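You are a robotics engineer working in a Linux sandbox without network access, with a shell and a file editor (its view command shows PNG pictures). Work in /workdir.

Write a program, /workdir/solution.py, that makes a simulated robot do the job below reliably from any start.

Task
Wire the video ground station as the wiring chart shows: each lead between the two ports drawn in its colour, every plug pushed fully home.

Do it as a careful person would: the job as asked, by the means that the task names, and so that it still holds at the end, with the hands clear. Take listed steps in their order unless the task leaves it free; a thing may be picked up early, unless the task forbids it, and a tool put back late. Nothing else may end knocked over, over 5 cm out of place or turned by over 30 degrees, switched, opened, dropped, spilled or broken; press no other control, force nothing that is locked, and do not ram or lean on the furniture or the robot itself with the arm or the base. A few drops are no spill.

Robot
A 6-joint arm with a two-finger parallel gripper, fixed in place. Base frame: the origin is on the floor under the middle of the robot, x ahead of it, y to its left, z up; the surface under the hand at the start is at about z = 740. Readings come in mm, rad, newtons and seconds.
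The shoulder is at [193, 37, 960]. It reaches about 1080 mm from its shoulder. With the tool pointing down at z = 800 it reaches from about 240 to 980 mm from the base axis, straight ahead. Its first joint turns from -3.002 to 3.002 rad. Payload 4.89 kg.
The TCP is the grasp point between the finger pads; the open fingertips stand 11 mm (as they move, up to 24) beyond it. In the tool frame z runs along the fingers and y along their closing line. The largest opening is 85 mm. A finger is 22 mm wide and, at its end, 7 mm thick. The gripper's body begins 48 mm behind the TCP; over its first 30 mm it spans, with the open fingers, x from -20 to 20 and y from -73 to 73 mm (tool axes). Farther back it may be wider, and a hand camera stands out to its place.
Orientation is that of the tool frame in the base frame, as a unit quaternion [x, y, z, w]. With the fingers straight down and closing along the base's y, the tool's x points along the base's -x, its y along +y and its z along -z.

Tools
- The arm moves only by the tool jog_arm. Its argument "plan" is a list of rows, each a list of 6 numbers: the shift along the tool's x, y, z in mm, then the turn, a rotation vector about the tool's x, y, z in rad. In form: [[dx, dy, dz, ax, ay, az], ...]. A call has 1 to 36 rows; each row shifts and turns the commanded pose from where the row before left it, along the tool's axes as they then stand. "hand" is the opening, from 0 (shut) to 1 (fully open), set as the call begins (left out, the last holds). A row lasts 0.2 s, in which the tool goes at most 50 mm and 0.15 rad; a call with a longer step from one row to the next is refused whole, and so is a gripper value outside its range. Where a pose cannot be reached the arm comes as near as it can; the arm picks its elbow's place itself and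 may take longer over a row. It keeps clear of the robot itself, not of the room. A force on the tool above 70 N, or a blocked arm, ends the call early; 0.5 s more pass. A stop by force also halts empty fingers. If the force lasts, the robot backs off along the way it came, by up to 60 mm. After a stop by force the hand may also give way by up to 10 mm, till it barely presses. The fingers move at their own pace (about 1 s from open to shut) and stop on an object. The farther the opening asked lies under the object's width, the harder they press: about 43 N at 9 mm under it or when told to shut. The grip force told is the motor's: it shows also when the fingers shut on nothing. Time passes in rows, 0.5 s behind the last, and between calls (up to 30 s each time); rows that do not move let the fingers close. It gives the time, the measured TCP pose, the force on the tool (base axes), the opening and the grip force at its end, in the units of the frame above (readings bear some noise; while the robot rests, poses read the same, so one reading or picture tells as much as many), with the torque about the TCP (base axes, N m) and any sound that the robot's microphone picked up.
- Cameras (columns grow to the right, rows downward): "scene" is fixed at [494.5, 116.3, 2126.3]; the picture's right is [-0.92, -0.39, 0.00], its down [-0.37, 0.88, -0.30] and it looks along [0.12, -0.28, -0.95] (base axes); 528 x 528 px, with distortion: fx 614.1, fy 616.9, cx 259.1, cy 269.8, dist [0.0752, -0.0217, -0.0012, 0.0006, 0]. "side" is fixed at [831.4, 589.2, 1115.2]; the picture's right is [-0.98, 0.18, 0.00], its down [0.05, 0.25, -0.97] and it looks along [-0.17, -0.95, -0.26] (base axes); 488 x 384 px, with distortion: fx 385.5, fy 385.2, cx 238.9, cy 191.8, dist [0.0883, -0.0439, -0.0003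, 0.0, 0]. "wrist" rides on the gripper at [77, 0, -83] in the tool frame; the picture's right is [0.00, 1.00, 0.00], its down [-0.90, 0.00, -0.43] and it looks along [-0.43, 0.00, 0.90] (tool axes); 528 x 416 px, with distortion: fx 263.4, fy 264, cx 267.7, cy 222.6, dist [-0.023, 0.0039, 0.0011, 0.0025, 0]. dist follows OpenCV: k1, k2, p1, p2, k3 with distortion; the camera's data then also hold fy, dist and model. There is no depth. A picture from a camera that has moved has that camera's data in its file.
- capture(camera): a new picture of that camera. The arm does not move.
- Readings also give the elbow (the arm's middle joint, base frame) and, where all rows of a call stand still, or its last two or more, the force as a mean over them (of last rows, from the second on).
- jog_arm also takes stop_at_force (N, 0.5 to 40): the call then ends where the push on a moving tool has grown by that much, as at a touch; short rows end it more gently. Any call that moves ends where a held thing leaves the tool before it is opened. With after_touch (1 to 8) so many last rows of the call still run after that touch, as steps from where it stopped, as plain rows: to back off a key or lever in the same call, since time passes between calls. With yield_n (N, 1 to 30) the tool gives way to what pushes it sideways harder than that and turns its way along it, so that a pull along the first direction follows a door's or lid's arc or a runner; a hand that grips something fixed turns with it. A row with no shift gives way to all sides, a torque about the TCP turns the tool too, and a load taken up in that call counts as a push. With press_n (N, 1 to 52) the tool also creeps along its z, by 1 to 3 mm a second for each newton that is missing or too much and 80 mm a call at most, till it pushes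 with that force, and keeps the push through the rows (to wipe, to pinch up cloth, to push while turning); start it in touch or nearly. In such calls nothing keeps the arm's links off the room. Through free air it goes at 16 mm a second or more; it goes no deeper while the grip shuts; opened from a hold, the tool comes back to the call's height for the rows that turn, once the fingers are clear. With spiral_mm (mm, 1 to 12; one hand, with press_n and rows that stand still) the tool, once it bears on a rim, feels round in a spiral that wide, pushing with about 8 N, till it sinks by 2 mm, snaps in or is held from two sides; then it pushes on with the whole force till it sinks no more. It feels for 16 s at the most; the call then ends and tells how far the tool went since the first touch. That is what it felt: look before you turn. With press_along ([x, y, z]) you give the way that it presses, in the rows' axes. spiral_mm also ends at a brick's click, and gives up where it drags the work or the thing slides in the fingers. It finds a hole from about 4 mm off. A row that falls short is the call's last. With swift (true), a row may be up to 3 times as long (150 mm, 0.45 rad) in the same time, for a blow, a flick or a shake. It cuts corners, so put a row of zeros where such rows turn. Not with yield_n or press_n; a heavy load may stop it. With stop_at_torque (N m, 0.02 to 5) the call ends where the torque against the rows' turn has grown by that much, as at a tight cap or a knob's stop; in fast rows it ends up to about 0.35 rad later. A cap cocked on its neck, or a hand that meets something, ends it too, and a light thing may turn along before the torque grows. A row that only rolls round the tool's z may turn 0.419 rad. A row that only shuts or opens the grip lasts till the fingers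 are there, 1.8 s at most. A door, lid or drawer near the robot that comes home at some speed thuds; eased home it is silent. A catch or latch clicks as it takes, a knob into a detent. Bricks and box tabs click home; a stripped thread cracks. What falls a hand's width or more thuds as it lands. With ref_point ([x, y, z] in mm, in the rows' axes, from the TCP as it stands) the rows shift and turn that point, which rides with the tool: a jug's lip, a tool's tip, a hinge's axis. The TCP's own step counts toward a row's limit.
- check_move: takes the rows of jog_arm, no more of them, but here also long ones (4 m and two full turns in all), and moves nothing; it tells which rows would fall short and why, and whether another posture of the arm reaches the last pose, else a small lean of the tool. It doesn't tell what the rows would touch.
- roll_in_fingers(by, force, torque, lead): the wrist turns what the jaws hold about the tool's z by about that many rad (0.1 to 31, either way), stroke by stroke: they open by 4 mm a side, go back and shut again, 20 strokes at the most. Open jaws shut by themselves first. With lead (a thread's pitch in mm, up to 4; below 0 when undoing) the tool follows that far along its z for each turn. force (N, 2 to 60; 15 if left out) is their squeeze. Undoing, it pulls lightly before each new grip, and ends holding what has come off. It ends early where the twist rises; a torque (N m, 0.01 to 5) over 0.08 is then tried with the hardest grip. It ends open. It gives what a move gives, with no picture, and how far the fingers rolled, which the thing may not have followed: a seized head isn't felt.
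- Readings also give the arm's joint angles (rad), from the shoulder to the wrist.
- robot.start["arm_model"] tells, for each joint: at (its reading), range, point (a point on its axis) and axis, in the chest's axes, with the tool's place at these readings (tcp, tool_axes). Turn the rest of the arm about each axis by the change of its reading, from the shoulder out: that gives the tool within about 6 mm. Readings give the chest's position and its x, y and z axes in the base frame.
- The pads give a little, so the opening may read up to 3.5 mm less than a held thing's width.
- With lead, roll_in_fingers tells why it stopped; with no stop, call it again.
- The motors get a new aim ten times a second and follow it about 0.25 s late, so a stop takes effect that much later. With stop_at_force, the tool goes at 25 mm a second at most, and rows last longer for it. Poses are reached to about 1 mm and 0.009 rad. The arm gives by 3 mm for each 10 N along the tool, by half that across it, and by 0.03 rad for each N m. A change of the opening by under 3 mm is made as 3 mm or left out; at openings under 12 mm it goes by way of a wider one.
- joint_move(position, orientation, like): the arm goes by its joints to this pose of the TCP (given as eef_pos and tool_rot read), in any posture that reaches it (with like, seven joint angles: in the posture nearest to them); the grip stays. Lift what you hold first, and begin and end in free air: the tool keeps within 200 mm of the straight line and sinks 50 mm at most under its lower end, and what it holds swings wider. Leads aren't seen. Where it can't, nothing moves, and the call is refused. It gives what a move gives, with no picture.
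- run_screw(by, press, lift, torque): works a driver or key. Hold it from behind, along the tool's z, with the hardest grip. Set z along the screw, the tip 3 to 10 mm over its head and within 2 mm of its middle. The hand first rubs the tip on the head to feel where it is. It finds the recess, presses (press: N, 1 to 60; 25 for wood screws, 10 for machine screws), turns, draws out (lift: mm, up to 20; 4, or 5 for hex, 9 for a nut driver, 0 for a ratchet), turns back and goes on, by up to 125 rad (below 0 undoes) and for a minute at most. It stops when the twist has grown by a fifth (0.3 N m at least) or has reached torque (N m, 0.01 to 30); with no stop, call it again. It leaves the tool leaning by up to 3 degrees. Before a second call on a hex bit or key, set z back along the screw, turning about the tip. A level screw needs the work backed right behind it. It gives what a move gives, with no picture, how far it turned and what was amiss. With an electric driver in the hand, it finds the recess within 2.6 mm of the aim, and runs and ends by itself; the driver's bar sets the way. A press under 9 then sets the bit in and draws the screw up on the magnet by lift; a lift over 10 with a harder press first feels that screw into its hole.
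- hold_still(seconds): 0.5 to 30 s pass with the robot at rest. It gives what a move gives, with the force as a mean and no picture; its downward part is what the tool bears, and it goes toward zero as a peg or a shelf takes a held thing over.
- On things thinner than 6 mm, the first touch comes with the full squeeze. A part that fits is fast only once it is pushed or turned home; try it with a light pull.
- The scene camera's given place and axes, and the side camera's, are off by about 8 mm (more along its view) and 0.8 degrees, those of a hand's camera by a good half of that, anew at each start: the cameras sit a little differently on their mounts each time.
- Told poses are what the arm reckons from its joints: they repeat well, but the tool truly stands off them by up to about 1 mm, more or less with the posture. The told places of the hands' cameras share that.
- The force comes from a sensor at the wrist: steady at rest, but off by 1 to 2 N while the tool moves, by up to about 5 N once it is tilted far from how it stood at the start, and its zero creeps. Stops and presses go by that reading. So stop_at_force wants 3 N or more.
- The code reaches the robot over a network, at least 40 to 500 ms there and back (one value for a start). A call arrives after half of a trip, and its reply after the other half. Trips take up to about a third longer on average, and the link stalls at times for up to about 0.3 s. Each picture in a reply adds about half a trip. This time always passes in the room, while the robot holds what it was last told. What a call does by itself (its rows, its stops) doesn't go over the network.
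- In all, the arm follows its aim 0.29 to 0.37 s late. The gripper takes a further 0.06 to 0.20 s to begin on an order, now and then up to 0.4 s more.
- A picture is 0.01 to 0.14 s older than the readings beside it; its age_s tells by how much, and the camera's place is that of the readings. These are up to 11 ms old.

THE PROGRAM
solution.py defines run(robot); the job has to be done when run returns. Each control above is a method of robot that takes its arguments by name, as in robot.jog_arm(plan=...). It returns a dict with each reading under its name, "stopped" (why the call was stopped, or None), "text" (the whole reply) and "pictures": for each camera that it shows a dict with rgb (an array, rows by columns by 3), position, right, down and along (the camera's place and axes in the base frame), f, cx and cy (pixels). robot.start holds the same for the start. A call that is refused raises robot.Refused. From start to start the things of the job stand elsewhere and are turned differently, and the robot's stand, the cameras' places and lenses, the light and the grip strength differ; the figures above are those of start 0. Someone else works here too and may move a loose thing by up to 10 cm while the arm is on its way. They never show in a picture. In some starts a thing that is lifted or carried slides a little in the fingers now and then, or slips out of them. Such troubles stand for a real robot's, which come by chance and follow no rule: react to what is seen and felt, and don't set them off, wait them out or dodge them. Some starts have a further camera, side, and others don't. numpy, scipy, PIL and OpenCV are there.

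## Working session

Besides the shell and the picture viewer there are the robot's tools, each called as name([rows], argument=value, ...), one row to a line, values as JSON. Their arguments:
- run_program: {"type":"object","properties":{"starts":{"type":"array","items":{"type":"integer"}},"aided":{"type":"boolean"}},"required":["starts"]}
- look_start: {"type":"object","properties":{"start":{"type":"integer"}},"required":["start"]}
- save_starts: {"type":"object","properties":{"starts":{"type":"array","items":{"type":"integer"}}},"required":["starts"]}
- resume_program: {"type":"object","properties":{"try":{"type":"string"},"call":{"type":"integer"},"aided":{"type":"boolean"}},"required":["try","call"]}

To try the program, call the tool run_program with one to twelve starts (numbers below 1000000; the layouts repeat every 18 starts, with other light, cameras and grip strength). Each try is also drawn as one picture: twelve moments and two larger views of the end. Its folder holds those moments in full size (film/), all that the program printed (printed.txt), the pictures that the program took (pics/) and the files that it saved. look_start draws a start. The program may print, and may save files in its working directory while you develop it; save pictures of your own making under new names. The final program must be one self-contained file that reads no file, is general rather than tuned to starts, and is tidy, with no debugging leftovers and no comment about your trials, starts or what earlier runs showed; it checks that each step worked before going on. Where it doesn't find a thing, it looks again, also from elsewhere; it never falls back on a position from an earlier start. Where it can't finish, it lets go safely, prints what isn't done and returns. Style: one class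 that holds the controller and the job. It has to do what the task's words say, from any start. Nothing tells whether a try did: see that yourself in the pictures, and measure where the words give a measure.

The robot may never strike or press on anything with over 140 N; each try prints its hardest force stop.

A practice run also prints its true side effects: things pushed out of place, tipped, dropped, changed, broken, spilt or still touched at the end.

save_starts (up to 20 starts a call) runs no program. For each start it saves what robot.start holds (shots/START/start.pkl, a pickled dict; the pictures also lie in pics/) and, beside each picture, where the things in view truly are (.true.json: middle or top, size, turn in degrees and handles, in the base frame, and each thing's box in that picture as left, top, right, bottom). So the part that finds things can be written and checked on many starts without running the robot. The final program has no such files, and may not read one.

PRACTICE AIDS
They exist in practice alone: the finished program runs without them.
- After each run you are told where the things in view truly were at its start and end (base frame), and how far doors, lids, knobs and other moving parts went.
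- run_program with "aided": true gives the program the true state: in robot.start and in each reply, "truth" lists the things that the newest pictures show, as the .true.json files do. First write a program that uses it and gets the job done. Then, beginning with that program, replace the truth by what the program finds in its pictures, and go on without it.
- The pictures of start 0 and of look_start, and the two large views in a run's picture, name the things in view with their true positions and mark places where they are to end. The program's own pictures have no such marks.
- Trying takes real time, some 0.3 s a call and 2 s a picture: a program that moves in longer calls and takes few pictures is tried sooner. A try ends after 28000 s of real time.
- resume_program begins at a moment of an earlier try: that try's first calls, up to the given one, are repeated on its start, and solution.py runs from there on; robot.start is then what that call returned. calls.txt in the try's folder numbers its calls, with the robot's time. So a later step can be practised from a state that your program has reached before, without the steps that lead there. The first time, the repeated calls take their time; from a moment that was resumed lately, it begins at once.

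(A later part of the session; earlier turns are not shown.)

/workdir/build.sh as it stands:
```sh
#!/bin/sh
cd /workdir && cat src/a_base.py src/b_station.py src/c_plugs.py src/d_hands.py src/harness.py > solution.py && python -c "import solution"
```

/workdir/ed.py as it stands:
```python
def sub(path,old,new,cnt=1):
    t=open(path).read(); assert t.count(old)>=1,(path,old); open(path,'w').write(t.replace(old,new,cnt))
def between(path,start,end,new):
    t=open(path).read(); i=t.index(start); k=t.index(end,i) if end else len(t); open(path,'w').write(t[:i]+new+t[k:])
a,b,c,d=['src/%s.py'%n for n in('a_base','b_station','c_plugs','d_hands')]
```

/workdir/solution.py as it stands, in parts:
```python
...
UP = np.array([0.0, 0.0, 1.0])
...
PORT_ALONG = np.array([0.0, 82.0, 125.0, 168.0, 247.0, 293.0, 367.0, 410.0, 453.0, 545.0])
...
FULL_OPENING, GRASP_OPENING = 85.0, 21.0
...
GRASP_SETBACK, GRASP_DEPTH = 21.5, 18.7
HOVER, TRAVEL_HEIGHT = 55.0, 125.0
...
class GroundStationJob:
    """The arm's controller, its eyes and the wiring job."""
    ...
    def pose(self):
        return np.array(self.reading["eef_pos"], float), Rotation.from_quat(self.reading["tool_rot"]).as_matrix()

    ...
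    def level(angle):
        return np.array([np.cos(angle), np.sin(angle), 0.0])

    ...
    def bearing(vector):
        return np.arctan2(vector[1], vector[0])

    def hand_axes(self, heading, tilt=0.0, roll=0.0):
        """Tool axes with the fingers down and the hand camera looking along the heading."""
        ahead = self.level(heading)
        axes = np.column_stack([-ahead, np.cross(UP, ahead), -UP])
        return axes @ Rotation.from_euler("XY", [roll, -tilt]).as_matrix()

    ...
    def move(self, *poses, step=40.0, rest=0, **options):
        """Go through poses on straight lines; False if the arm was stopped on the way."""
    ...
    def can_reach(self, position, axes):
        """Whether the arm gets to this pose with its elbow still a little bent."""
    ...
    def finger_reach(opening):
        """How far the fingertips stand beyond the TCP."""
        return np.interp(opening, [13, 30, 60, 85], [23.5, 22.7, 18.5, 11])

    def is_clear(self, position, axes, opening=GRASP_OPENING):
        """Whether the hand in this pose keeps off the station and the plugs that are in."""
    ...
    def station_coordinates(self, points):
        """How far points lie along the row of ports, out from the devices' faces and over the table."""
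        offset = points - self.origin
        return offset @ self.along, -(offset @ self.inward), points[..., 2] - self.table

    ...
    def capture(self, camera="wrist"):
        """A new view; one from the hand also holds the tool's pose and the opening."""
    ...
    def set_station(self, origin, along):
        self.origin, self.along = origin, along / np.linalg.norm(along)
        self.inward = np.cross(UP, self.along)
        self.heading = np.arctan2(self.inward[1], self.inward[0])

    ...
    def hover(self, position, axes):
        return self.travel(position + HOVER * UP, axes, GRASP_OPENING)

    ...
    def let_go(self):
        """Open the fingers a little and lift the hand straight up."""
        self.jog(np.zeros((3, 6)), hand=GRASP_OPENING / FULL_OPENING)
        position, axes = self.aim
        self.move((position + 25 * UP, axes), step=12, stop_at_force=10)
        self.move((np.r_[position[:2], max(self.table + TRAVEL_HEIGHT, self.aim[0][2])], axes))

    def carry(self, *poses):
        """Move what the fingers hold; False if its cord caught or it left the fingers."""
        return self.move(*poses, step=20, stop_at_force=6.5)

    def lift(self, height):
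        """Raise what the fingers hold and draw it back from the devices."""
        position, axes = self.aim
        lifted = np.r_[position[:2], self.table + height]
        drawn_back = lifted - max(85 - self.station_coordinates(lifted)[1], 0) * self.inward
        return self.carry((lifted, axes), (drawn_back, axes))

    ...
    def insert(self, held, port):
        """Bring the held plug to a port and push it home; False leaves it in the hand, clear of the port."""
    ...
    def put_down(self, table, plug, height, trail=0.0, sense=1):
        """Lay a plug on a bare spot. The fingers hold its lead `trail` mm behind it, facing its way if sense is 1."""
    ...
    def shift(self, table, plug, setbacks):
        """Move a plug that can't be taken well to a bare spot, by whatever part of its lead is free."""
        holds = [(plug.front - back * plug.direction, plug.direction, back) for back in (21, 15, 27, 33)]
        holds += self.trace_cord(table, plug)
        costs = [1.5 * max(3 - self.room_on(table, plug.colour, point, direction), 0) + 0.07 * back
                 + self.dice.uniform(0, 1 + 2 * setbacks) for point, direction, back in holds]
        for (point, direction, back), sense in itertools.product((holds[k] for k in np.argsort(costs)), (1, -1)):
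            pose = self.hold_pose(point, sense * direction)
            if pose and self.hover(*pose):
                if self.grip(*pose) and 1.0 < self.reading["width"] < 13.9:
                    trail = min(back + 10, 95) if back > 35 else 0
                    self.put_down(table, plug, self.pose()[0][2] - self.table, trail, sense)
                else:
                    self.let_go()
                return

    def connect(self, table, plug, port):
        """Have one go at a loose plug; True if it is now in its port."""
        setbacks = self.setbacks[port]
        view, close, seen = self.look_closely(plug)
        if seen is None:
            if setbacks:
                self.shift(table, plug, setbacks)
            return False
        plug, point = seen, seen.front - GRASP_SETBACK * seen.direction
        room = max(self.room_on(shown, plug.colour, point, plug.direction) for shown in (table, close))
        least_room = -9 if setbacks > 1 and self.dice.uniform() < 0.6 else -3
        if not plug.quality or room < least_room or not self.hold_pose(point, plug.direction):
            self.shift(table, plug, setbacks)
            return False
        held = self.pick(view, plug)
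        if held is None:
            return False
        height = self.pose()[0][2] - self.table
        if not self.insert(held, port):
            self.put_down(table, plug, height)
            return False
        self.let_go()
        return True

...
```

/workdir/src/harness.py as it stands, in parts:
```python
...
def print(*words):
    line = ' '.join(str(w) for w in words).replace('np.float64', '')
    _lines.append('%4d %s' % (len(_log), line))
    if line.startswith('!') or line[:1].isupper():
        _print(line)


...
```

View /workdir/runs/016_start121/film.png

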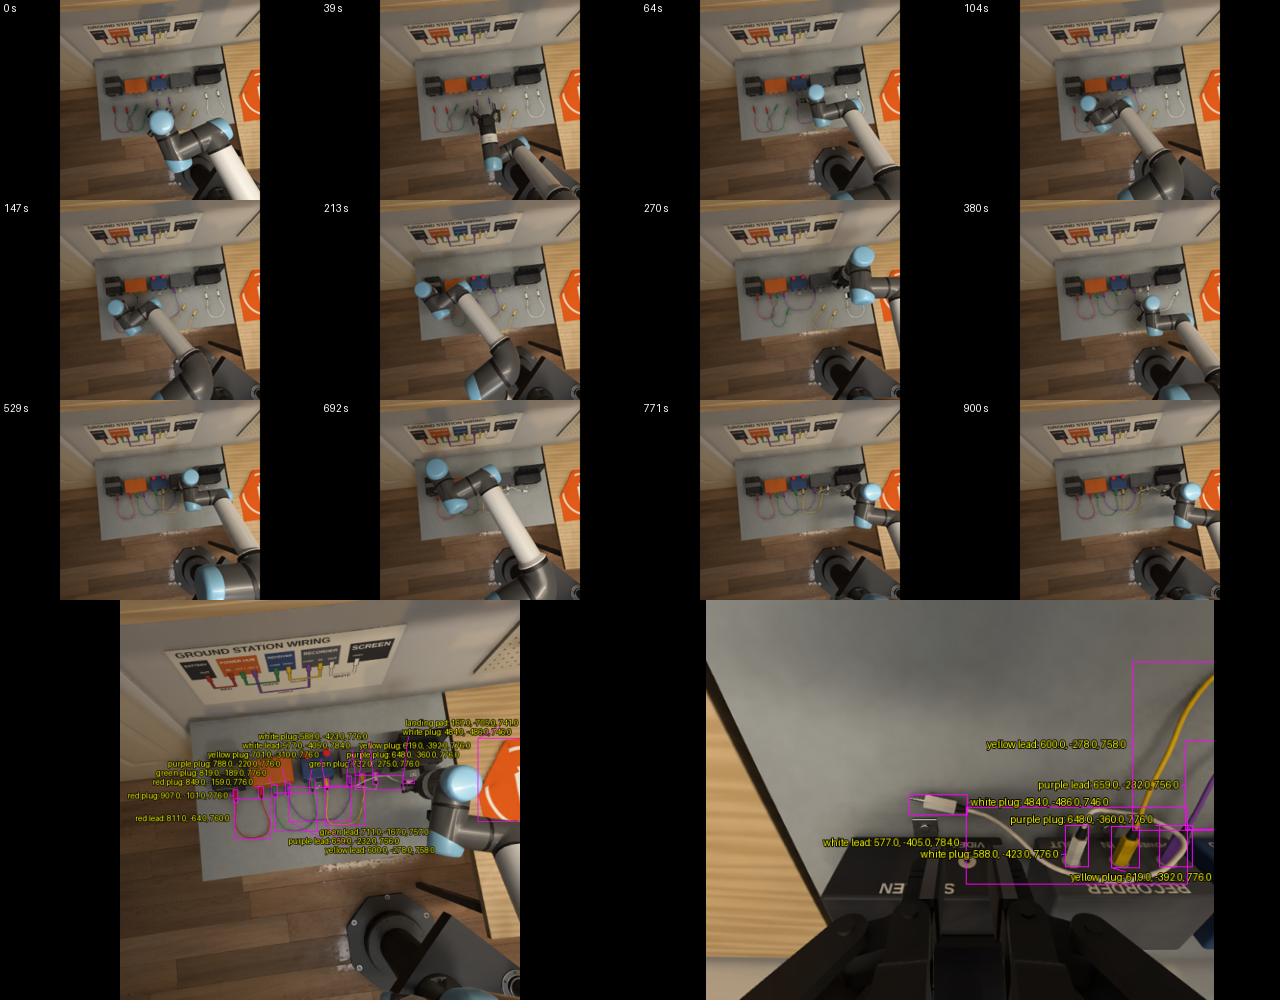

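```bash
cd /workdir && ls runs/016_start121/pics | grep png | tr '\n' ' ' | cut -c1-3000; echo; awk '{printf "%s:%s:%s ", $1,$2,substr($4,1,3)}' runs/016_start121/calls.txt | tail -c 4200
```

```text
000_scene.png 000_side.png 000_wrist.png 002_wrist.png 004_wrist.png 015_wrist.png 017_wrist.png 020_wrist.png 022_wrist.png 025_wrist.png 028_wrist.png 030_wrist.png 033_wrist.png 035_wrist.png 038_wrist.png 046_wrist.png 058_wrist.png 061_wrist.png 063_wrist.png 066_wrist.png 075_wrist.png 085_wrist.png 088_wrist.png 090_wrist.png 093_wrist.png 101_wrist.png 112_wrist.png 115_wrist.png 117_wrist.png 120_wrist.png 128_wrist.png 138_wrist.png 140_wrist.png 143_wrist.png 145_wrist.png 153_wrist.png 163_wrist.png 166_wrist.png 168_wrist.png 170_wrist.png 178_wrist.png 188_wrist.png 190_wrist.png 193_wrist.png 195_wrist.png 203_wrist.png 213_wrist.png 215_wrist.png 217_wrist.png 219_wrist.png 227_wrist.png 237_wrist.png 239_wrist.png 241_wrist.png 243_wrist.png 251_wrist.png 268_wrist.png 270_wrist.png 272_wrist.png 274_wrist.png 276_wrist.png 278_wrist.png 280_wrist.png 288_wrist.png 298_wrist.png 300_wrist.png 302_wrist.png 304_wrist.png 306_wrist.png 308_wrist.png 310_wrist.png 313_wrist.png 315_wrist.png 317_wrist.png 319_wrist.png 321_wrist.png 323_wrist.png 325_wrist.png 327_wrist.png 330_wrist.png 332_wrist.png 334_wrist.png 336_wrist.png 338_wrist.png 340_wrist.png 342_wrist.png 344_wrist.png 346_wrist.png 349_wrist.png 351_wrist.png 353_wrist.png 355_wrist.png 357_wrist.png 359_wrist.png 361_wrist.png 363_wrist.png 365_wrist.png 367_wrist.png 370_wrist.png 372_wrist.png 374_wrist.png 376_wrist.png 378_wrist.png 380_wrist.png 382_wrist.png 384_wrist.png 386_wrist.png 389_wrist.png 391_wrist.png 393_wrist.png 395_wrist.png 397_wrist.png 399_wrist.png 401_wrist.png 403_wrist.png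 405_wrist.png 407_wrist.png 410_wrist.png 412_wrist.png 414_wrist.png 416_wrist.png 418_wrist.png 420_wrist.png 422_wrist.png 424_wrist.png 426_wrist.png 428_wrist.png 430_wrist.png 432_wrist.png 435_wrist.png 437_wrist.png 439_wrist.png 441_wrist.png 443_wrist.png 445_wrist.png 447_wrist.png 449_wrist.png 451_wrist.png 453_wrist.png 455_wrist.png 457_wrist.png 460_wrist.png 462_wrist.png 464_wrist.png 466_wrist.png 468_wrist.png 470_wrist.png 472_wrist.png 474_wrist.png 476_wrist.png 478_wrist.png 480_wrist.png 482_wrist.png 485_wrist.png 487_wrist.png 489_wrist.png 491_wrist.png 493_wrist.png 495_wrist.png 497_wrist.png 499_wrist.png 501_wrist.png 503_wrist.png 505_wrist.png 507_wrist.png 509_wrist.png 

157:320.2:jog 158:320.4:cap 159:322.7:jog 160:322.9:cap 161:326.2:jog 162:327.3:jog 163:330.3:jog 164:332.3:jog 165:335.5:jog 166:341.1:jog 167:341.3:cap 168:344.1:jog 169:345.1:jog 170:349.4:jog 171:353.3:jog 172:354.9:jog 173:356.8:jog 174:358.1:jog 175:359.8:jog 176:359.9:cap 177:363.6:jog 178:363.8:cap 179:368.5:jog 180:368.7:cap 181:371.9:jog 182:372.0:cap 183:375.6:jog 184:376.6:jog 185:379.7:jog 186:381.7:jog 187:384.6:jog 188:390.6:jog 189:390.8:cap 190:393.5:jog 191:394.5:jog 192:399.0:jog 193:402.8:jog 194:404.4:jog 195:406.4:jog 196:407.8:jog 197:410.8:jog 198:410.9:cap 199:414.6:jog 200:414.8:cap 201:417.8:jog 202:417.9:cap 203:422.0:jog 204:422.2:cap 205:425.7:jog 206:426.7:jog 207:429.6:jog 208:431.7:jog 209:434.6:jog 210:440.1:jog 211:440.3:cap 212:443.1:jog 213:444.1:jog 214:448.7:jog 215:452.2:jog 216:457.1:jog 217:459.0:jog 218:462.7:jog 219:466.8:jog 220:469.3:jog 221:471.1:jog 222:473.0:jog 223:474.8:jog 224:476.1:jog 225:478.1:jog 226:478.4:cap 227:481.1:jog 228:481.3:cap 229:485.6:jog 230:485.7:cap 231:488.2:jog 232:488.4:cap 233:491.1:jog 234:491.4:cap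 235:495.0:jog 236:495.1:cap 237:497.5:jog 238:497.6:cap 239:501.2:jog 240:502.2:jog 241:505.2:jog 242:507.3:jog 243:510.2:jog 244:514.4:jog 245:514.6:cap 246:517.4:jog 247:518.5:jog 248:523.0:jog 249:526.9:jog 250:528.9:jog 251:530.8:jog 252:532.0:jog 253:533.7:jog 254:533.9:cap 255:536.7:jog 256:536.9:cap 257:540.9:jog 258:541.1:cap 259:543.8:jog 260:544.0:cap 261:547.6:jog 262:547.9:cap 263:552.5:jog 264:552.7:cap 265:555.2:jog 266:555.4:cap 267:559.1:jog 268:559.2:cap 269:563.9:jog 270:564.1:cap 271:567.4:jog 272:567.6:cap 273:570.4:jog 274:570.6:cap 275:575.3:jog 276:575.5:cap 277:578.8:jog 278:578.9:cap 279:581.7:jog 280:582.0:cap 281:586.0:jog 282:586.2:cap 283:588.8:jog 284:588.9:cap 285:591.7:jog 286:591.9:cap 287:596.7:jog 288:596.9:cap 289:600.4:jog 290:600.5:cap 291:603.3:jog 292:603.5:cap 293:607.5:jog 294:607.7:cap 295:610.3:jog 296:610.5:cap 297:613.3:jog 298:613.4:cap 299:618.1:jog 300:618.2:cap 301:620.9:jog 302:621.1:cap 303:624.0:jog 304:624.2:cap 305:628.0:jog 306:628.2:cap 307:630.6:jog 308:630.8:cap 309:634.5:jog 310:634.6:cap 311:639.4:jog 312:639.6:cap 313:642.0:jog 314:642.2:cap 315:645.9:jog 316:646.0:cap 317:650.5:jog 318:650.7:cap 319:653.3:jog 320:653.5:cap 321:657.2:jog 322:657.4:cap 323:662.1:jog 324:662.3:cap 325:665.8:jog 326:666.1:cap 327:668.9:jog 328:669.0:cap 329:673.6:jog 330:673.8:cap 331:676.4:jog 332:676.6:cap 333:680.3:jog 334:680.5:cap 335:685.2:jog 336:685.4:cap 337:688.0:jog 338:688.2:cap 339:691.9:jog 340:692.0:cap 341:696.7:jog 342:696.9:cap 343:700.5:jog 344:700.6:cap 345:703.4:jog 346:703.6:cap 347:707.4:jog 348:707.6:cap 349:710.2:jog 350:710.4:cap 351:713.2:jog 352:713.4:cap 353:717.8:jog 354:718.0:cap 355:721.6:jog 356:721.7:cap 357:724.6:jog 358:724.7:cap 359:729.3:jog 360:729.6:cap 361:732.2:jog 362:732.4:cap 363:736.1:jog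 364:736.2:cap 365:740.8:jog 366:741.0:cap 367:743.5:jog 368:743.7:cap 369:746.6:jog 370:746.8:cap 371:750.6:jog 372:750.8:cap 373:753.4:jog 374:753.6:cap 375:756.5:jog 376:756.8:cap 377:760.6:jog 378:760.8:cap 379:763.7:jog 380:763.9:cap 381:766.8:jog 382:767.0:cap 383:770.8:jog 384:771.0:cap 385:774.5:jog 386:774.7:cap 387:777.4:jog 388:777.6:cap 389:782.2:jog 390:782.4:cap 391:785.8:jog 392:785.9:cap 393:788.7:jog 394:789.0:cap 395:793.7:jog 396:793.9:cap 397:796.5:jog 398:796.6:cap 399:799.6:jog 400:799.7:cap 401:803.3:jog 402:803.5:cap 403:807.0:jog 404:807.2:cap 405:810.0:jog 406:810.2:cap 407:814.2:jog 408:814.4:cap 409:817.0:jog 410:817.2:cap 411:820.0:jog 412:820.2:cap 413:824.9:jog 414:825.0:cap 415:827.6:jog 416:827.8:cap 417:831.5:jog 418:831.6:cap 419:836.2:jog 420:836.4:cap 421:839.9:jog 422:840.1:cap 423:842.8:jog 424:843.0:cap 425:846.8:jog 426:847.0:cap 427:849.6:jog 428:849.8:cap 429:852.5:jog 430:852.7:cap 431:857.2:jog 432:857.4:cap 433:860.1:jog 434:860.3:cap 435:864.0:jog 436:864.2:cap 437:868.8:jog 438:869.0:cap 439:871.3:jog 440:871.5:cap 441:874.4:jog 442:874.6:cap 443:878.5:jog 444:878.7:cap 445:880.9:jog 446:881.1:cap 447:884.8:jog 448:885.0:cap 449:889.5:jog 450:889.7:cap 451:892.2:jog 452:892.4:cap 453:895.3:jog 454:895.5:cap 455:899.3:jog 456:899.5:cap 
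```

```bash
cd /workdir && python - <<'E'
import cv2,numpy as np
d='runs/016_start121/pics/'
ims=[cv2.imread(d+n+'_wrist.png') for n in ['188','193','195','203','213','215','237','239','270','274','298','509']]
for im,n in zip(ims,['188','193','195','203','213','215','237','239','270','274','298','509']): cv2.putText(im,n,(5,20),0,0.7,(0,255,255),2)
cv2.imwrite('v/a.png',np.vstack([np.hstack(ims[k:k+3]) for k in range(0,12,3)]))
E
```

```text
(no output)
```

View /workdir/v/a.png

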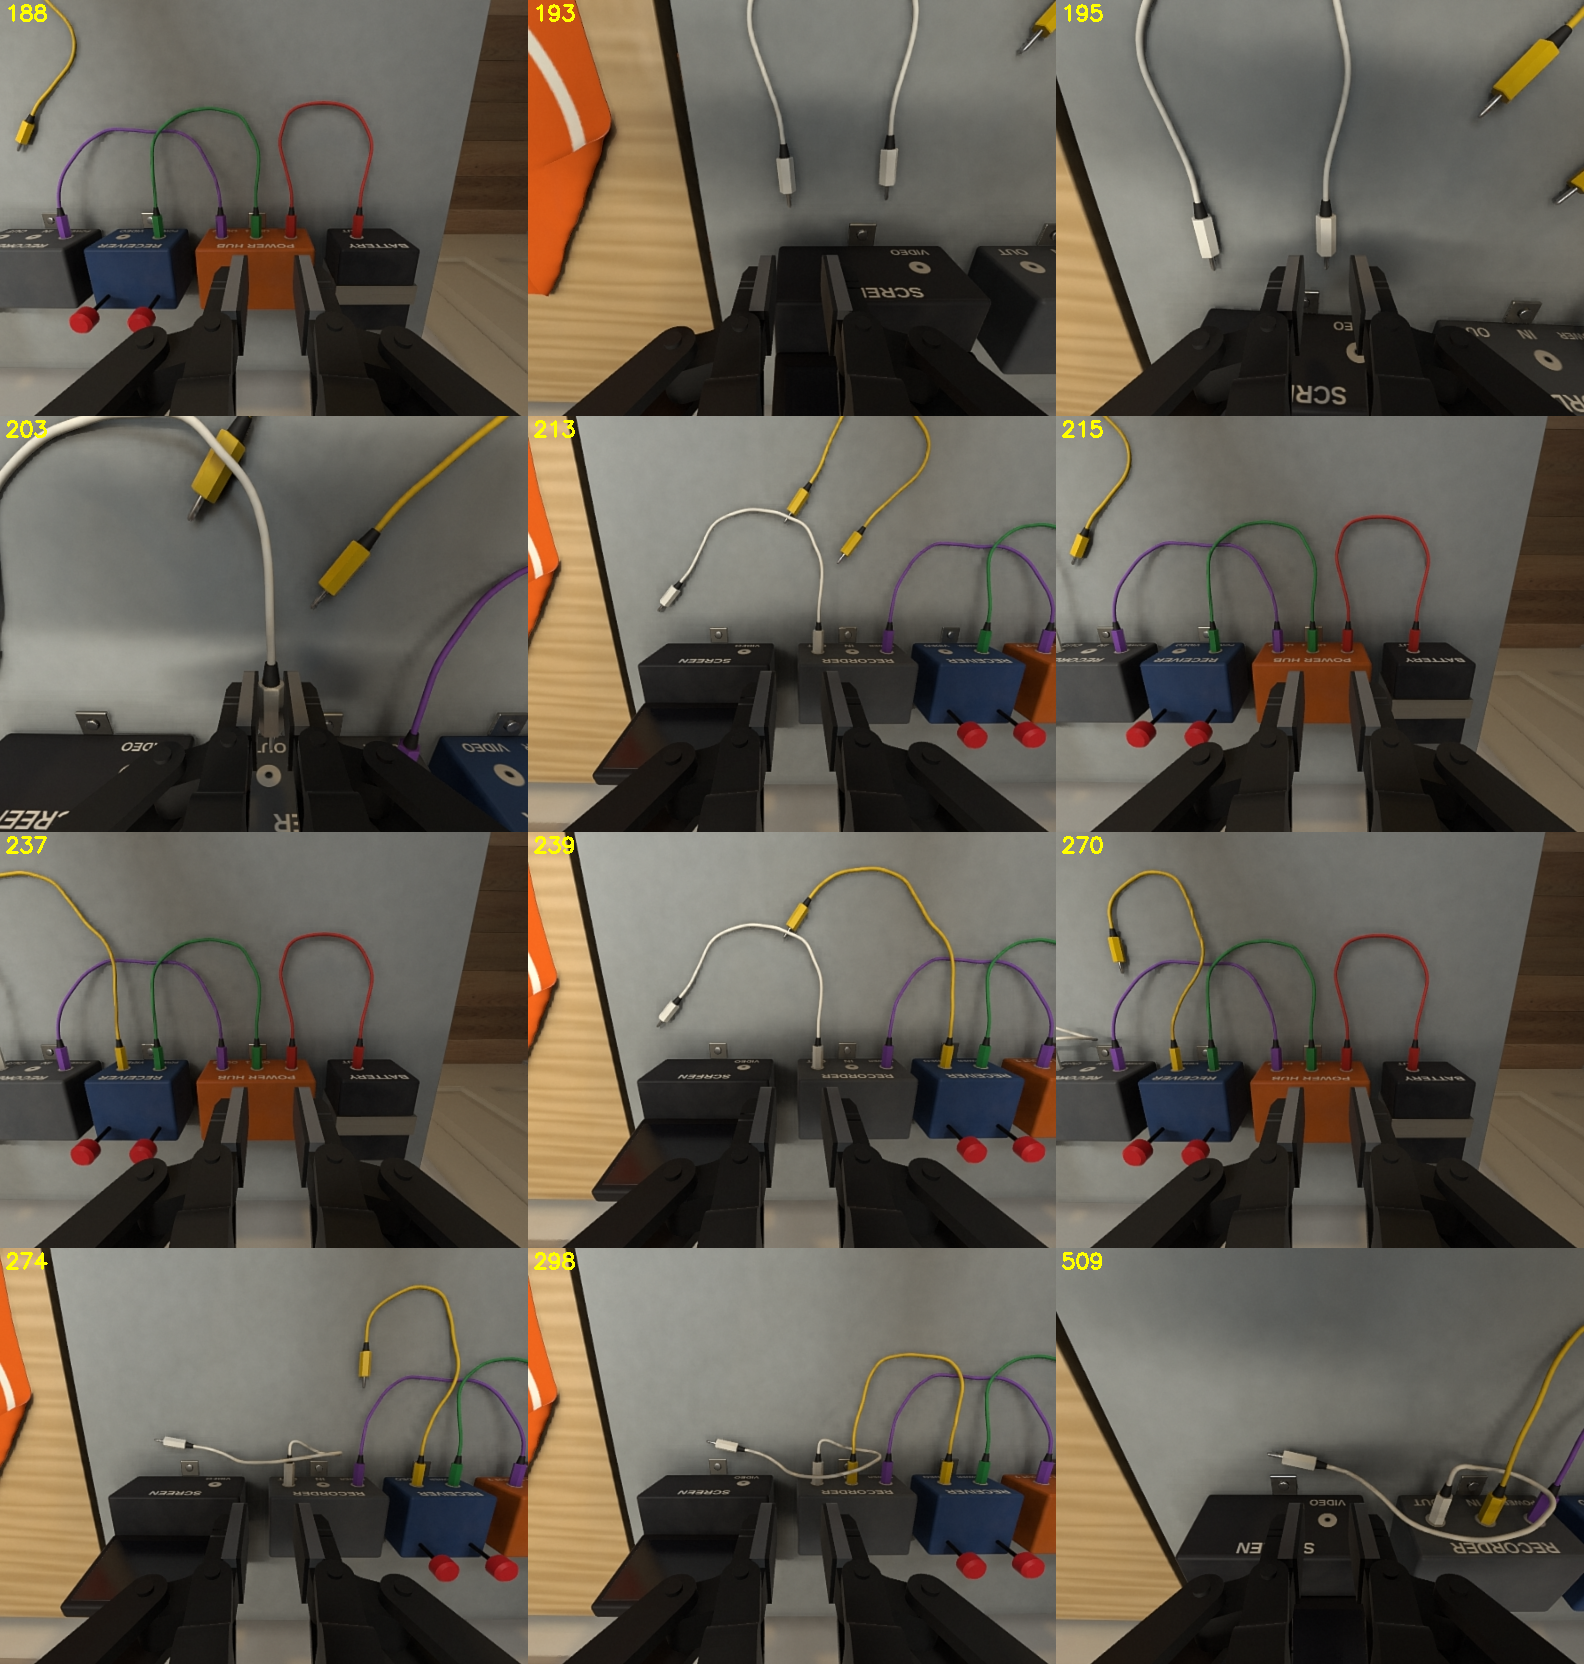

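```bash
cd /workdir && python - <<'E'
import cv2,numpy as np
d='runs/016_start121/pics/'
N=['241','243','251','268']
ims=[cv2.imread(d+n+'_wrist.png') for n in N]
for im,n in zip(ims,N): cv2.putText(im,n,(5,20),0,0.7,(0,255,255),2)
cv2.imwrite('v/a.png',cv2.resize(np.vstack([np.hstack(ims[k:k+2]) for k in range(0,4,2)]),None,fx=1.3,fy=1.3))
E
```

```text
(no output)
```

View /workdir/v/a.png

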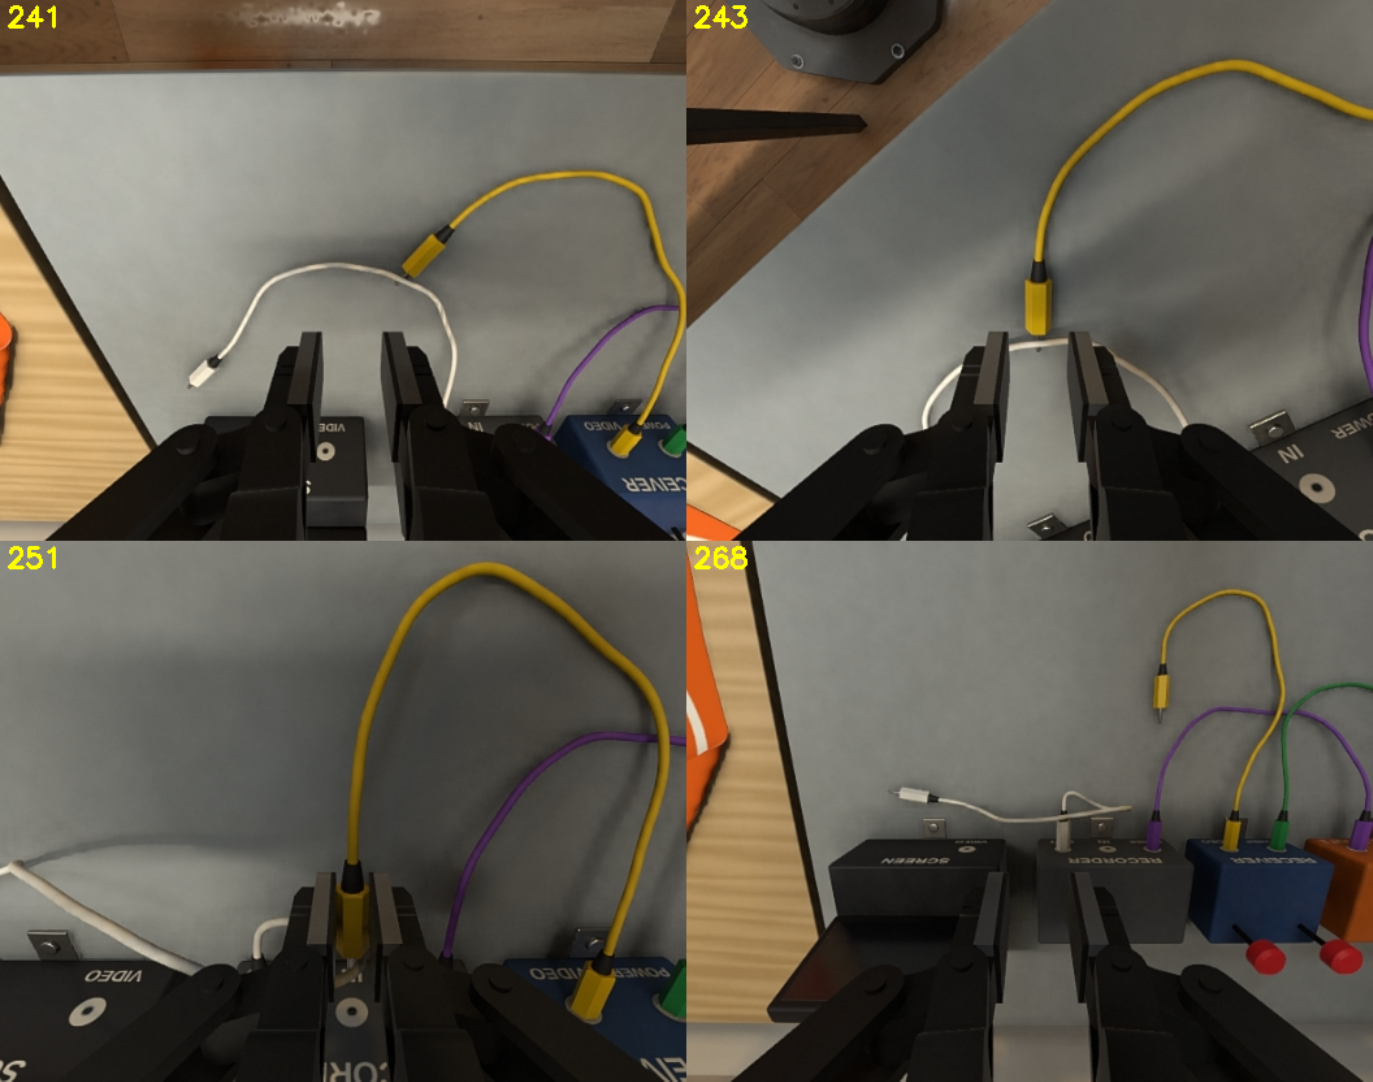

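```bash
cd /workdir && python - <<'E'
import cv2,numpy as np,glob
ims=[]
for s in (118,119,5040):
    f=sorted(glob.glob(f'runs/016_start{s}/pics/*_wrist.png'))[-2:]
    ims.append(np.hstack([cv2.putText(cv2.imread(x),x[8:],(5,20),0,0.6,(0,255,255),2) for x in f]))
cv2.imwrite('v/a.png',cv2.resize(np.vstack(ims),None,fx=1.3,fy=1.3))
E
```

```text
(no output)
```

View /workdir/v/a.png

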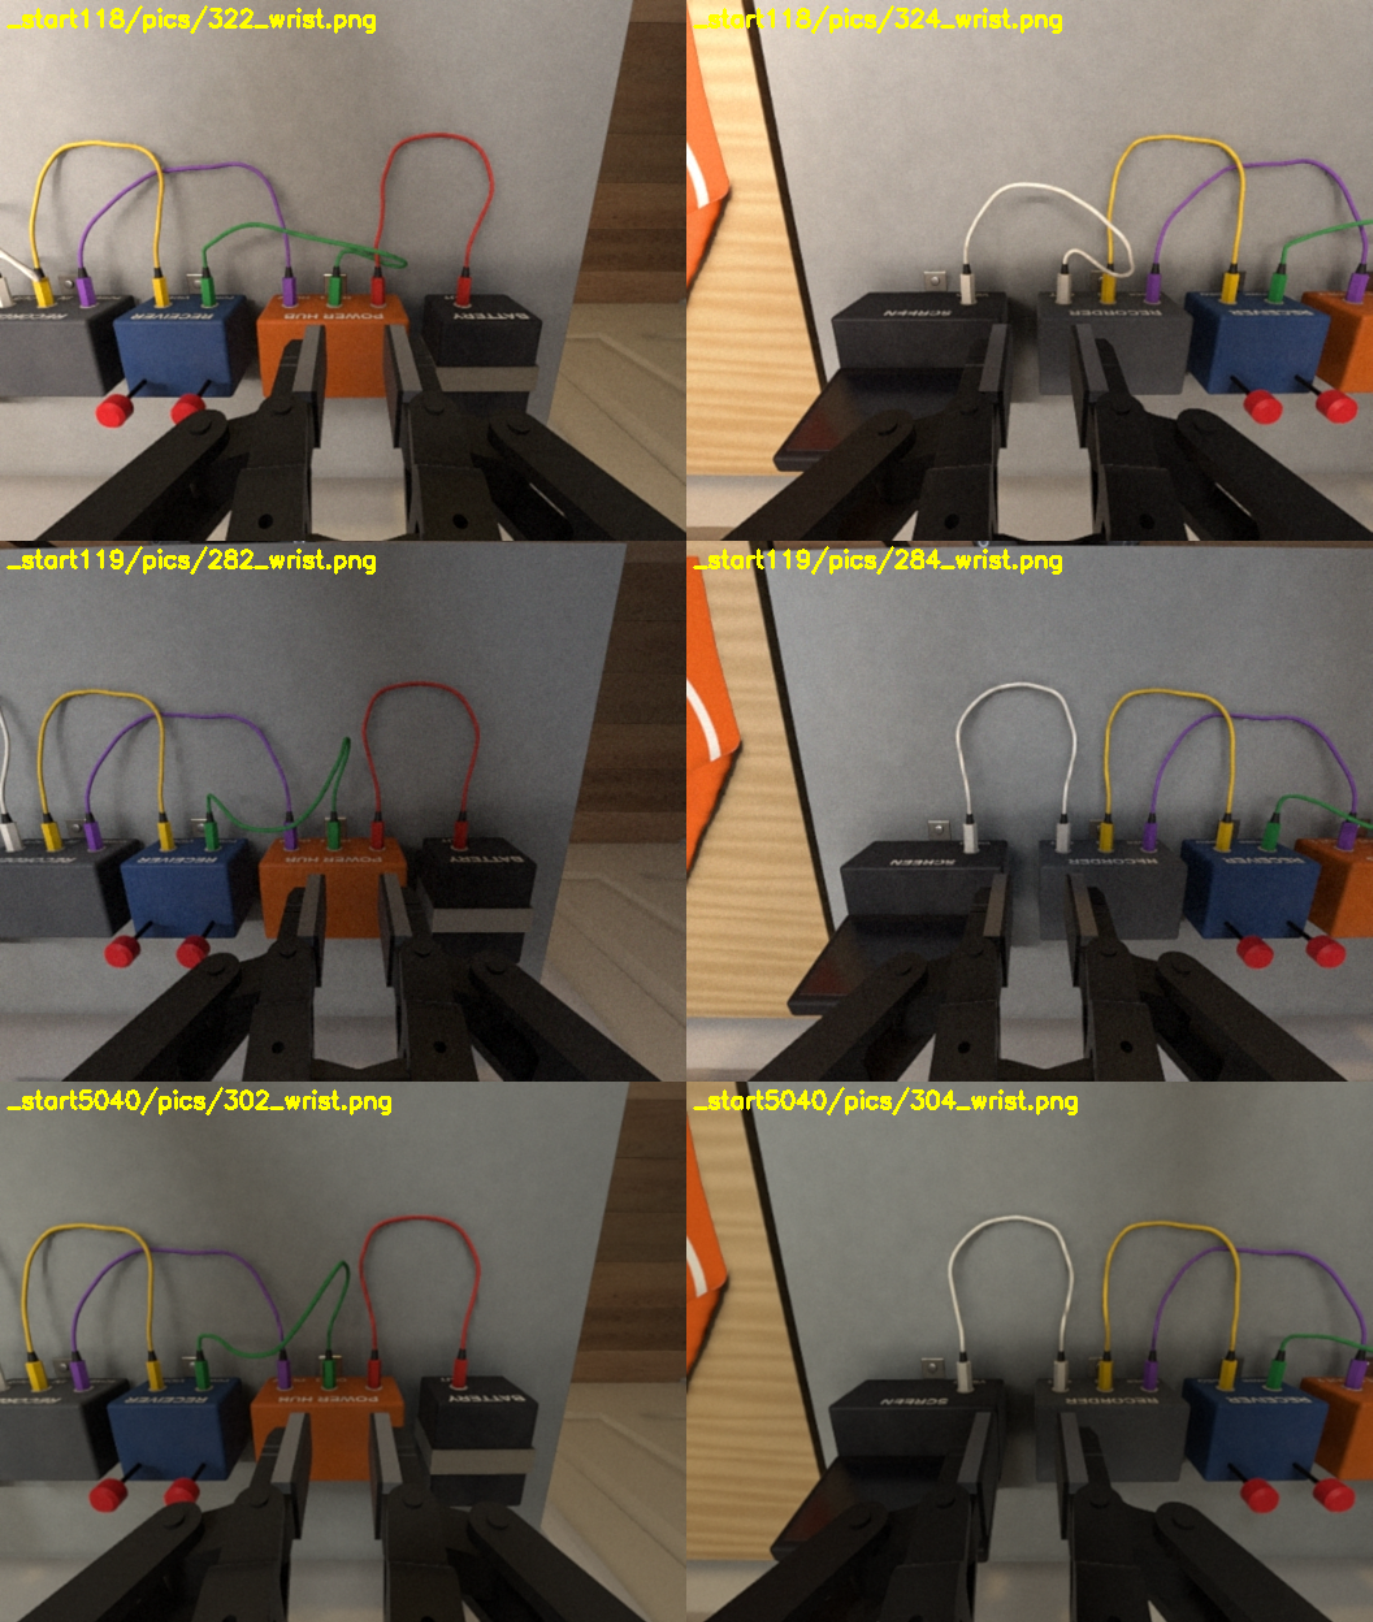

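```bash
cd /workdir && cat > fix1.py <<'E'
from ed import *
sub(d, '''    def lift(self, height):
''', '''    def back_out(self):
        """Draw the held plug back along the table, so that a cord lying across its pin is not lifted with it."""
        position, axes = self.aim
        raised = position + 3 * UP
        behind = raised + 25 * self.level(self.bearing(axes[:, 0]))
        if self.is_clear(behind, axes) and self.can_reach(behind + (HOVER + 10) * UP, axes):
            self.carry((raised, axes), (behind, axes))

    def lift(self, height):
''')
sub(d, """        height = self.pose()[0][2] - self.table
        if not self.insert(held, port):
""", """        height = self.pose()[0][2] - self.table
        self.back_out()
        if not self.insert(held, port):
""")
sub(d, """                    self.put_down(table, plug, self.pose()[0][2] - self.table, trail, sense)
                else:
                    print('  bad width', self.reading["width"]) #DEV
                    self.let_go()
                return
""", '''                    self.put_down(table, plug, self.pose()[0][2] - self.table, trail, sense)
                    return
                print('  bad width', self.reading["width"]) #DEV
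                self.let_go()
                break
        if self.station_coordinates(plug.front - GRASP_SETBACK * plug.direction)[1] < 70:
            self.rake(plug)

    def rake(self, plug):
        """Drag a plug that lies too near the devices out onto the table, with the fingertips behind it or on it."""
        axes = self.hand_axes(self.heading, 0.18)
        tips = self.finger_reach(GRASP_OPENING) * axes[:, 2]
        for behind, back in itertools.product(range(24, -12, -4), (21, 12, 30, 2, 40)):
            point = plug.front - back * plug.direction + behind * self.inward
            position = np.r_[point[:2], self.table + 9] - tips
            if self.is_clear(position, axes) and self.can_reach(position + (HOVER + 10) * UP, axes):
                print('  rake', behind, back) #DEV
                if self.hover(position, axes):
                    if self.move((position + 12 * UP, axes), step=15, stop_at_force=8):
                        self.move((position - 9 * UP, axes), step=1.5, stop_at_force=4)
                        print('  raking at height %.1f' % (self.pose()[0][2] + tips[2] - self.table), self.reading['force']) #DEV
                        self.move((self.aim[0] - 75 * self.inward, axes), step=5, stop_at_force=12)
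                        print('  raked', self.reading['stopped'], self.reading['force']) #DEV
                    self.let_go()
                return
''')
E
python fix1.py && cat > resume_hook.py <<'E'


_init, _survey = GroundStationJob.__init__, GroundStationJob.survey
SEATED = {0, 1, 2, 3, 4, 5, 6, 7, 8}


def init(self, robot):
    print('!start keys', list(robot.start))
    start = dict(robot.start)
    start['pictures'] = {k: robot.capture(camera=k)['pictures'][k] for k in ('scene', 'wrist')}
    robot.start = start
    _init(self, robot)


def survey(self):
    _survey(self)
    self.seated = set(SEATED)


GroundStationJob.__init__, GroundStationJob.survey = init, survey
E
./build.sh && cat resume_hook.py >> solution.py && cat brief.sh
```

```text
#!/bin/sh
# brief.sh run from to
awk -v a=${2:-0} -v b=${3:-9999} '$1>=a && $1<=b' runs/$(echo $1 | sed 's/_/_start/')/dbg.txt | grep -v "gaps\|plan cost .* {}$" | sed 's/stopped in row/row/; s/the force on the tool changed by as much as was asked.*got/force/; s/  */ /g' | cut -c1-150
```

resume_program(try="runs/016_start121", call=256)

```text
start 121: the program ran to its end; ended at 616 s after 58 calls; force stops 0; side effects: none; picture: runs/017_start121/film.png
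truly, at the start (base frame, mm): red lead middle [777.0, 14.0, 744.0]; red plug middle [884.0, -25.0, 746.0], turned -127.0 degrees; red plug middle [815.0, -70.0, 746.0], turned -127.0 degrees; green lead middle [718.0, -43.0, 742.0]; green plug middle [779.0, -124.0, 746.0], turned -166.0 degrees; green plug middle [704.0, -147.0, 746.0], turned -166.0 degrees; purple lead middle [592.0, -197.0, 742.0]; purple plug middle [689.0, -233.0, 746.0], turned -133.0 degrees; purple plug middle [635.0, -292.0, 746.0], turned -133.0 degrees; yellow lead middle [480.0, -225.0, 742.0]; yellow plug middle [535.0, -315.0, 746.0], turned -171.0 degrees; yellow plug middle [456.0, -328.0, 746.0], turned -171.0 degrees; white lead middle [362.0, -432.0, 742.0]; white plug middle [462.0, -465.0, 746.0], turned -130.0 degrees; white plug middle [411.0, -526.0, 746.0], turned -130.0 degrees
truly, at the end (base frame, mm): red lead middle [811.0, -64.0, 760.0]; red plug middle [907.0, -101.0, 776.0], turned -135.0 degrees; red plug middle [849.0, -159.0, 776.0], turned -135.0 degrees; green lead middle [711.0, -167.0, 757.0]; green plug middle [819.0, -189.0, 776.0], turned -135.0 degrees; green plug middle [732.0, -275.0, 776.0], turned -135.0 degrees; purple lead middle [659.0, -232.0, 756.0]; purple plug middle [788.0, -220.0, 776.0], turned -135.0 degrees; purple plug middle [648.0, -360.0, 776.0], turned -135.0 degrees; yellow lead middle [600.0, -278.0, 758.0]; yellow plug middle [701.0, -310.0, 776.0], turned -135.0 degrees; yellow plug middle [619.0, -392.0, 776.0], turned -135.0 degrees; white lead middle [577.0, -405.0, 784.0]; white plug middle [588.0, -423.0, 776.0], turned -136.0 degrees; white plug middle [484.0, -486.0, 746.0], turned -62.0 degrees
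!start keys ['stopped', 'text', 'clock', 'eef_pos', 'tool_rot', 'force', 'torque', 'width', 'grip_force', 'joint angles', 'elbow', 'chest position', 'chest axes', 'taken', 'pictures', 'arm_model']
Stopped: the port battery OUT was not found
Not plugged in: battery OUT, hub IN, hub OUT 1, hub OUT 2, receiver POWER, receiver VIDEO, recorder POWER, recorder IN, recorder OUT, screen VIDEO
!615s
cpu 21
```

```bash
cd /workdir && ./build.sh && cat >> solution.py <<'E'


def wire(self):
    print('!STATE', repr(dict(ports=self.ports.round(2).tolist(), mount_error=self.mount_error.round(5).tolist(), table=float(self.table), grey=self.grey.round(4).tolist(), chart=self.chart)))
GroundStationJob.wire = wire
E
```

```text
(no output)
```

resume_program(try="runs/016_start121", call=2)

```text
start 121: the program crashed; ended at 3 s after 0 calls; force stops 0; side effects: none; picture: runs/018_start121/film.png
truly, at the start (base frame, mm): red lead middle [777.0, 14.0, 744.0]; red plug middle [884.0, -25.0, 746.0], turned -127.0 degrees; red plug middle [815.0, -70.0, 746.0], turned -127.0 degrees; green lead middle [718.0, -43.0, 742.0]; green plug middle [779.0, -124.0, 746.0], turned -166.0 degrees; green plug middle [704.0, -147.0, 746.0], turned -166.0 degrees; purple lead middle [592.0, -197.0, 742.0]; purple plug middle [689.0, -233.0, 746.0], turned -133.0 degrees; purple plug middle [635.0, -292.0, 746.0], turned -133.0 degrees; yellow lead middle [480.0, -225.0, 742.0]; yellow plug middle [535.0, -315.0, 746.0], turned -171.0 degrees; yellow plug middle [456.0, -328.0, 746.0], turned -171.0 degrees; white lead middle [362.0, -432.0, 742.0]; white plug middle [462.0, -465.0, 746.0], turned -130.0 degrees; white plug middle [411.0, -526.0, 746.0], turned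 -130.0 degrees
truly, at the end (base frame, mm): red lead middle [777.0, 14.0, 744.0]; red plug middle [884.0, -25.0, 746.0], turned -127.0 degrees; red plug middle [815.0, -70.0, 746.0], turned -127.0 degrees; green lead middle [718.0, -43.0, 742.0]; green plug middle [779.0, -124.0, 746.0], turned -166.0 degrees; green plug middle [704.0, -147.0, 746.0], turned -166.0 degrees; purple lead middle [592.0, -197.0, 742.0]; purple plug middle [689.0, -233.0, 746.0], turned -133.0 degrees; purple plug middle [635.0, -292.0, 746.0], turned -133.0 degrees; yellow lead middle [480.0, -225.0, 742.0]; yellow plug middle [535.0, -315.0, 746.0], turned -171.0 degrees; yellow plug middle [456.0, -328.0, 746.0], turned -171.0 degrees; white lead middle [362.0, -432.0, 742.0]; white plug middle [462.0, -465.0, 746.0], turned -130.0 degrees; white plug middle [411.0, -526.0, 746.0], turned -130.0 degrees
cpu 1
Traceback (most recent call last):
  File "solution.py", line 1137, in run
    _run(Spy())
    ~~~~^^^^^^^
  File "solution.py", line 1106, in run
    GroundStationJob(robot).run()
    ~~~~~~~~~~~~~~~~~~~~~~~~~~~^^
  File "solution.py", line 1094, in run
    self.survey()
    ~~~~~~~~~~~^^
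  File "solution.py", line 429, in survey
    views = [self.find_station()]
             ~~~~~~~~~~~~~~~~~^^
  File "solution.py", line 336, in find_station
    view = self.view_of(self.robot.start["pictures"]["scene"])
                        ~~~~~~~~~~~~~~~~~~~~~~~~~~~~^^^^^^^^^
KeyError: 'scene'
```

```bash
cd /workdir && cat >> solution.py <<'E'
_init = GroundStationJob.__init__
def init(self, robot):
    start = dict(robot.start)
    start['pictures'] = {k: robot.capture(camera=k)['pictures'][k] for k in ('scene', 'wrist')}
    robot.start = start
    _init(self, robot)
GroundStationJob.__init__ = init
E
```

```text
(no output)
```

resume_program(try="runs/016_start121", call=2)

```text
start 121: the program ran to its end; ended at 40 s after 24 calls; force stops 0; side effects: none; picture: runs/019_start121/film.png
truly, at the start (base frame, mm): red lead middle [777.0, 14.0, 744.0]; red plug middle [884.0, -25.0, 746.0], turned -127.0 degrees; red plug middle [815.0, -70.0, 746.0], turned -127.0 degrees; green lead middle [718.0, -43.0, 742.0]; green plug middle [779.0, -124.0, 746.0], turned -166.0 degrees; green plug middle [704.0, -147.0, 746.0], turned -166.0 degrees; purple lead middle [592.0, -197.0, 742.0]; purple plug middle [689.0, -233.0, 746.0], turned -133.0 degrees; purple plug middle [635.0, -292.0, 746.0], turned -133.0 degrees; yellow lead middle [480.0, -225.0, 742.0]; yellow plug middle [535.0, -315.0, 746.0], turned -171.0 degrees; yellow plug middle [456.0, -328.0, 746.0], turned -171.0 degrees; white lead middle [362.0, -432.0, 742.0]; white plug middle [462.0, -465.0, 746.0], turned -130.0 degrees; white plug middle [411.0, -526.0, 746.0], turned -130.0 degrees
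truly, at the end (base frame, mm): red lead middle [777.0, 14.0, 744.0]; red plug middle [884.0, -25.0, 746.0], turned -127.0 degrees; red plug middle [815.0, -70.0, 746.0], turned -127.0 degrees; green lead middle [718.0, -43.0, 742.0]; green plug middle [779.0, -124.0, 746.0], turned -166.0 degrees; green plug middle [704.0, -147.0, 746.0], turned -166.0 degrees; purple lead middle [592.0, -197.0, 742.0]; purple plug middle [689.0, -233.0, 746.0], turned -133.0 degrees; purple plug middle [635.0, -292.0, 746.0], turned -133.0 degrees; yellow lead middle [480.0, -225.0, 742.0]; yellow plug middle [535.0, -315.0, 746.0], turned -171.0 degrees; yellow plug middle [456.0, -328.0, 746.0], turned -171.0 degrees; white lead middle [362.0, -432.0, 742.0]; white plug middle [462.0, -465.0, 746.0], turned -130.0 degrees; white plug middle [411.0, -526.0, 746.0], turned -130.0 degrees
!STATE {'ports': [[916.44, -110.6, 776.31], [858.52, -168.55, 776.33], [828.17, -198.96, 776.3], [797.83, -229.39, 776.19], [742.04, -285.17, 776.22], [709.51, -317.68, 776.2], [657.18, -369.92, 776.24], [626.76, -400.28, 776.31], [596.39, -430.66, 776.27], [531.44, -495.44, 776.35]], 'mount_error': [-1.46653, 0.37824, 4.63339, -0.00214, 0.00363, 0.00236], 'table': 740.9000000000001, 'grey': [1.0347000360488892, 1.0180000066757202, 0.9473000168800354], 'chart': ['red', 'red', 'green', 'purple', 'green', 'yellow', 'purple', 'yellow', 'white', 'white']}
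Not plugged in: battery OUT, hub IN, hub OUT 1, hub OUT 2, receiver POWER, receiver VIDEO, recorder POWER, recorder IN, recorder OUT, screen VIDEO
!40s
cpu 6
```

```bash
cd /workdir && cat > resume_hook.py <<'E'


STATE = {'ports': [[916.44, -110.6, 776.31], [858.52, -168.55, 776.33], [828.17, -198.96, 776.3], [797.83, -229.39, 776.19], [742.04, -285.17, 776.22], [709.51, -317.68, 776.2], [657.18, -369.92, 776.24], [626.76, -400.28, 776.31], [596.39, -430.66, 776.27], [531.44, -495.44, 776.35]], 'mount_error': [-1.46653, 0.37824, 4.63339, -0.00214, 0.00363, 0.00236], 'table': 740.9, 'grey': [1.0347, 1.018, 0.9473], 'chart': ['red', 'red', 'green', 'purple', 'green', 'yellow', 'purple', 'yellow', 'white', 'white']}


def survey(self):
    self.ports, self.mount_error, self.grey = (np.array(STATE[k]) for k in ('ports', 'mount_error', 'grey'))
    self.table = STATE['table']
    along = np.polyfit(PORT_ALONG, self.ports * [1, 1, 0], 1)[0]
    self.set_station(self.ports.mean(0) - PORT_ALONG.mean() * along, along)
    self.seated = set(SEATED)


GroundStationJob.survey = survey
GroundStationJob.read_chart = lambda self: STATE['chart']
E
./build.sh && cat resume_hook.py >> solution.py && echo 'SEATED = {0, 1, 2, 3, 4, 5, 6, 7, 8}' >> solution.py
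```

```text
(no output)
```

resume_program(try="runs/016_start121", call=256)

```text
start 121: the program ran to its end; ended at 614 s after 40 calls; force stops 0; side effects: none; picture: runs/020_start121/film.png
truly, at the start (base frame, mm): red lead middle [777.0, 14.0, 744.0]; red plug middle [884.0, -25.0, 746.0], turned -127.0 degrees; red plug middle [815.0, -70.0, 746.0], turned -127.0 degrees; green lead middle [718.0, -43.0, 742.0]; green plug middle [779.0, -124.0, 746.0], turned -166.0 degrees; green plug middle [704.0, -147.0, 746.0], turned -166.0 degrees; purple lead middle [592.0, -197.0, 742.0]; purple plug middle [689.0, -233.0, 746.0], turned -133.0 degrees; purple plug middle [635.0, -292.0, 746.0], turned -133.0 degrees; yellow lead middle [480.0, -225.0, 742.0]; yellow plug middle [535.0, -315.0, 746.0], turned -171.0 degrees; yellow plug middle [456.0, -328.0, 746.0], turned -171.0 degrees; white lead middle [362.0, -432.0, 742.0]; white plug middle [462.0, -465.0, 746.0], turned -130.0 degrees; white plug middle [411.0, -526.0, 746.0], turned -130.0 degrees
truly, at the end (base frame, mm): red lead middle [811.0, -64.0, 760.0]; red plug middle [907.0, -101.0, 776.0], turned -135.0 degrees; red plug middle [849.0, -159.0, 776.0], turned -135.0 degrees; green lead middle [711.0, -167.0, 757.0]; green plug middle [819.0, -189.0, 776.0], turned -135.0 degrees; green plug middle [732.0, -275.0, 776.0], turned -135.0 degrees; purple lead middle [659.0, -232.0, 756.0]; purple plug middle [788.0, -220.0, 776.0], turned -135.0 degrees; purple plug middle [648.0, -360.0, 776.0], turned -135.0 degrees; yellow lead middle [600.0, -278.0, 758.0]; yellow plug middle [701.0, -310.0, 776.0], turned -135.0 degrees; yellow plug middle [619.0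, -392.0, 776.0], turned -135.0 degrees; white lead middle [535.0, -383.0, 779.0]; white plug middle [588.0, -423.0, 776.0], turned -135.0 degrees; white plug middle [523.0, -488.0, 776.0], turned -135.0 degrees
All leads are plugged in as the chart shows.
!614s
cpu 5 try 2 ASTRAY 1
```

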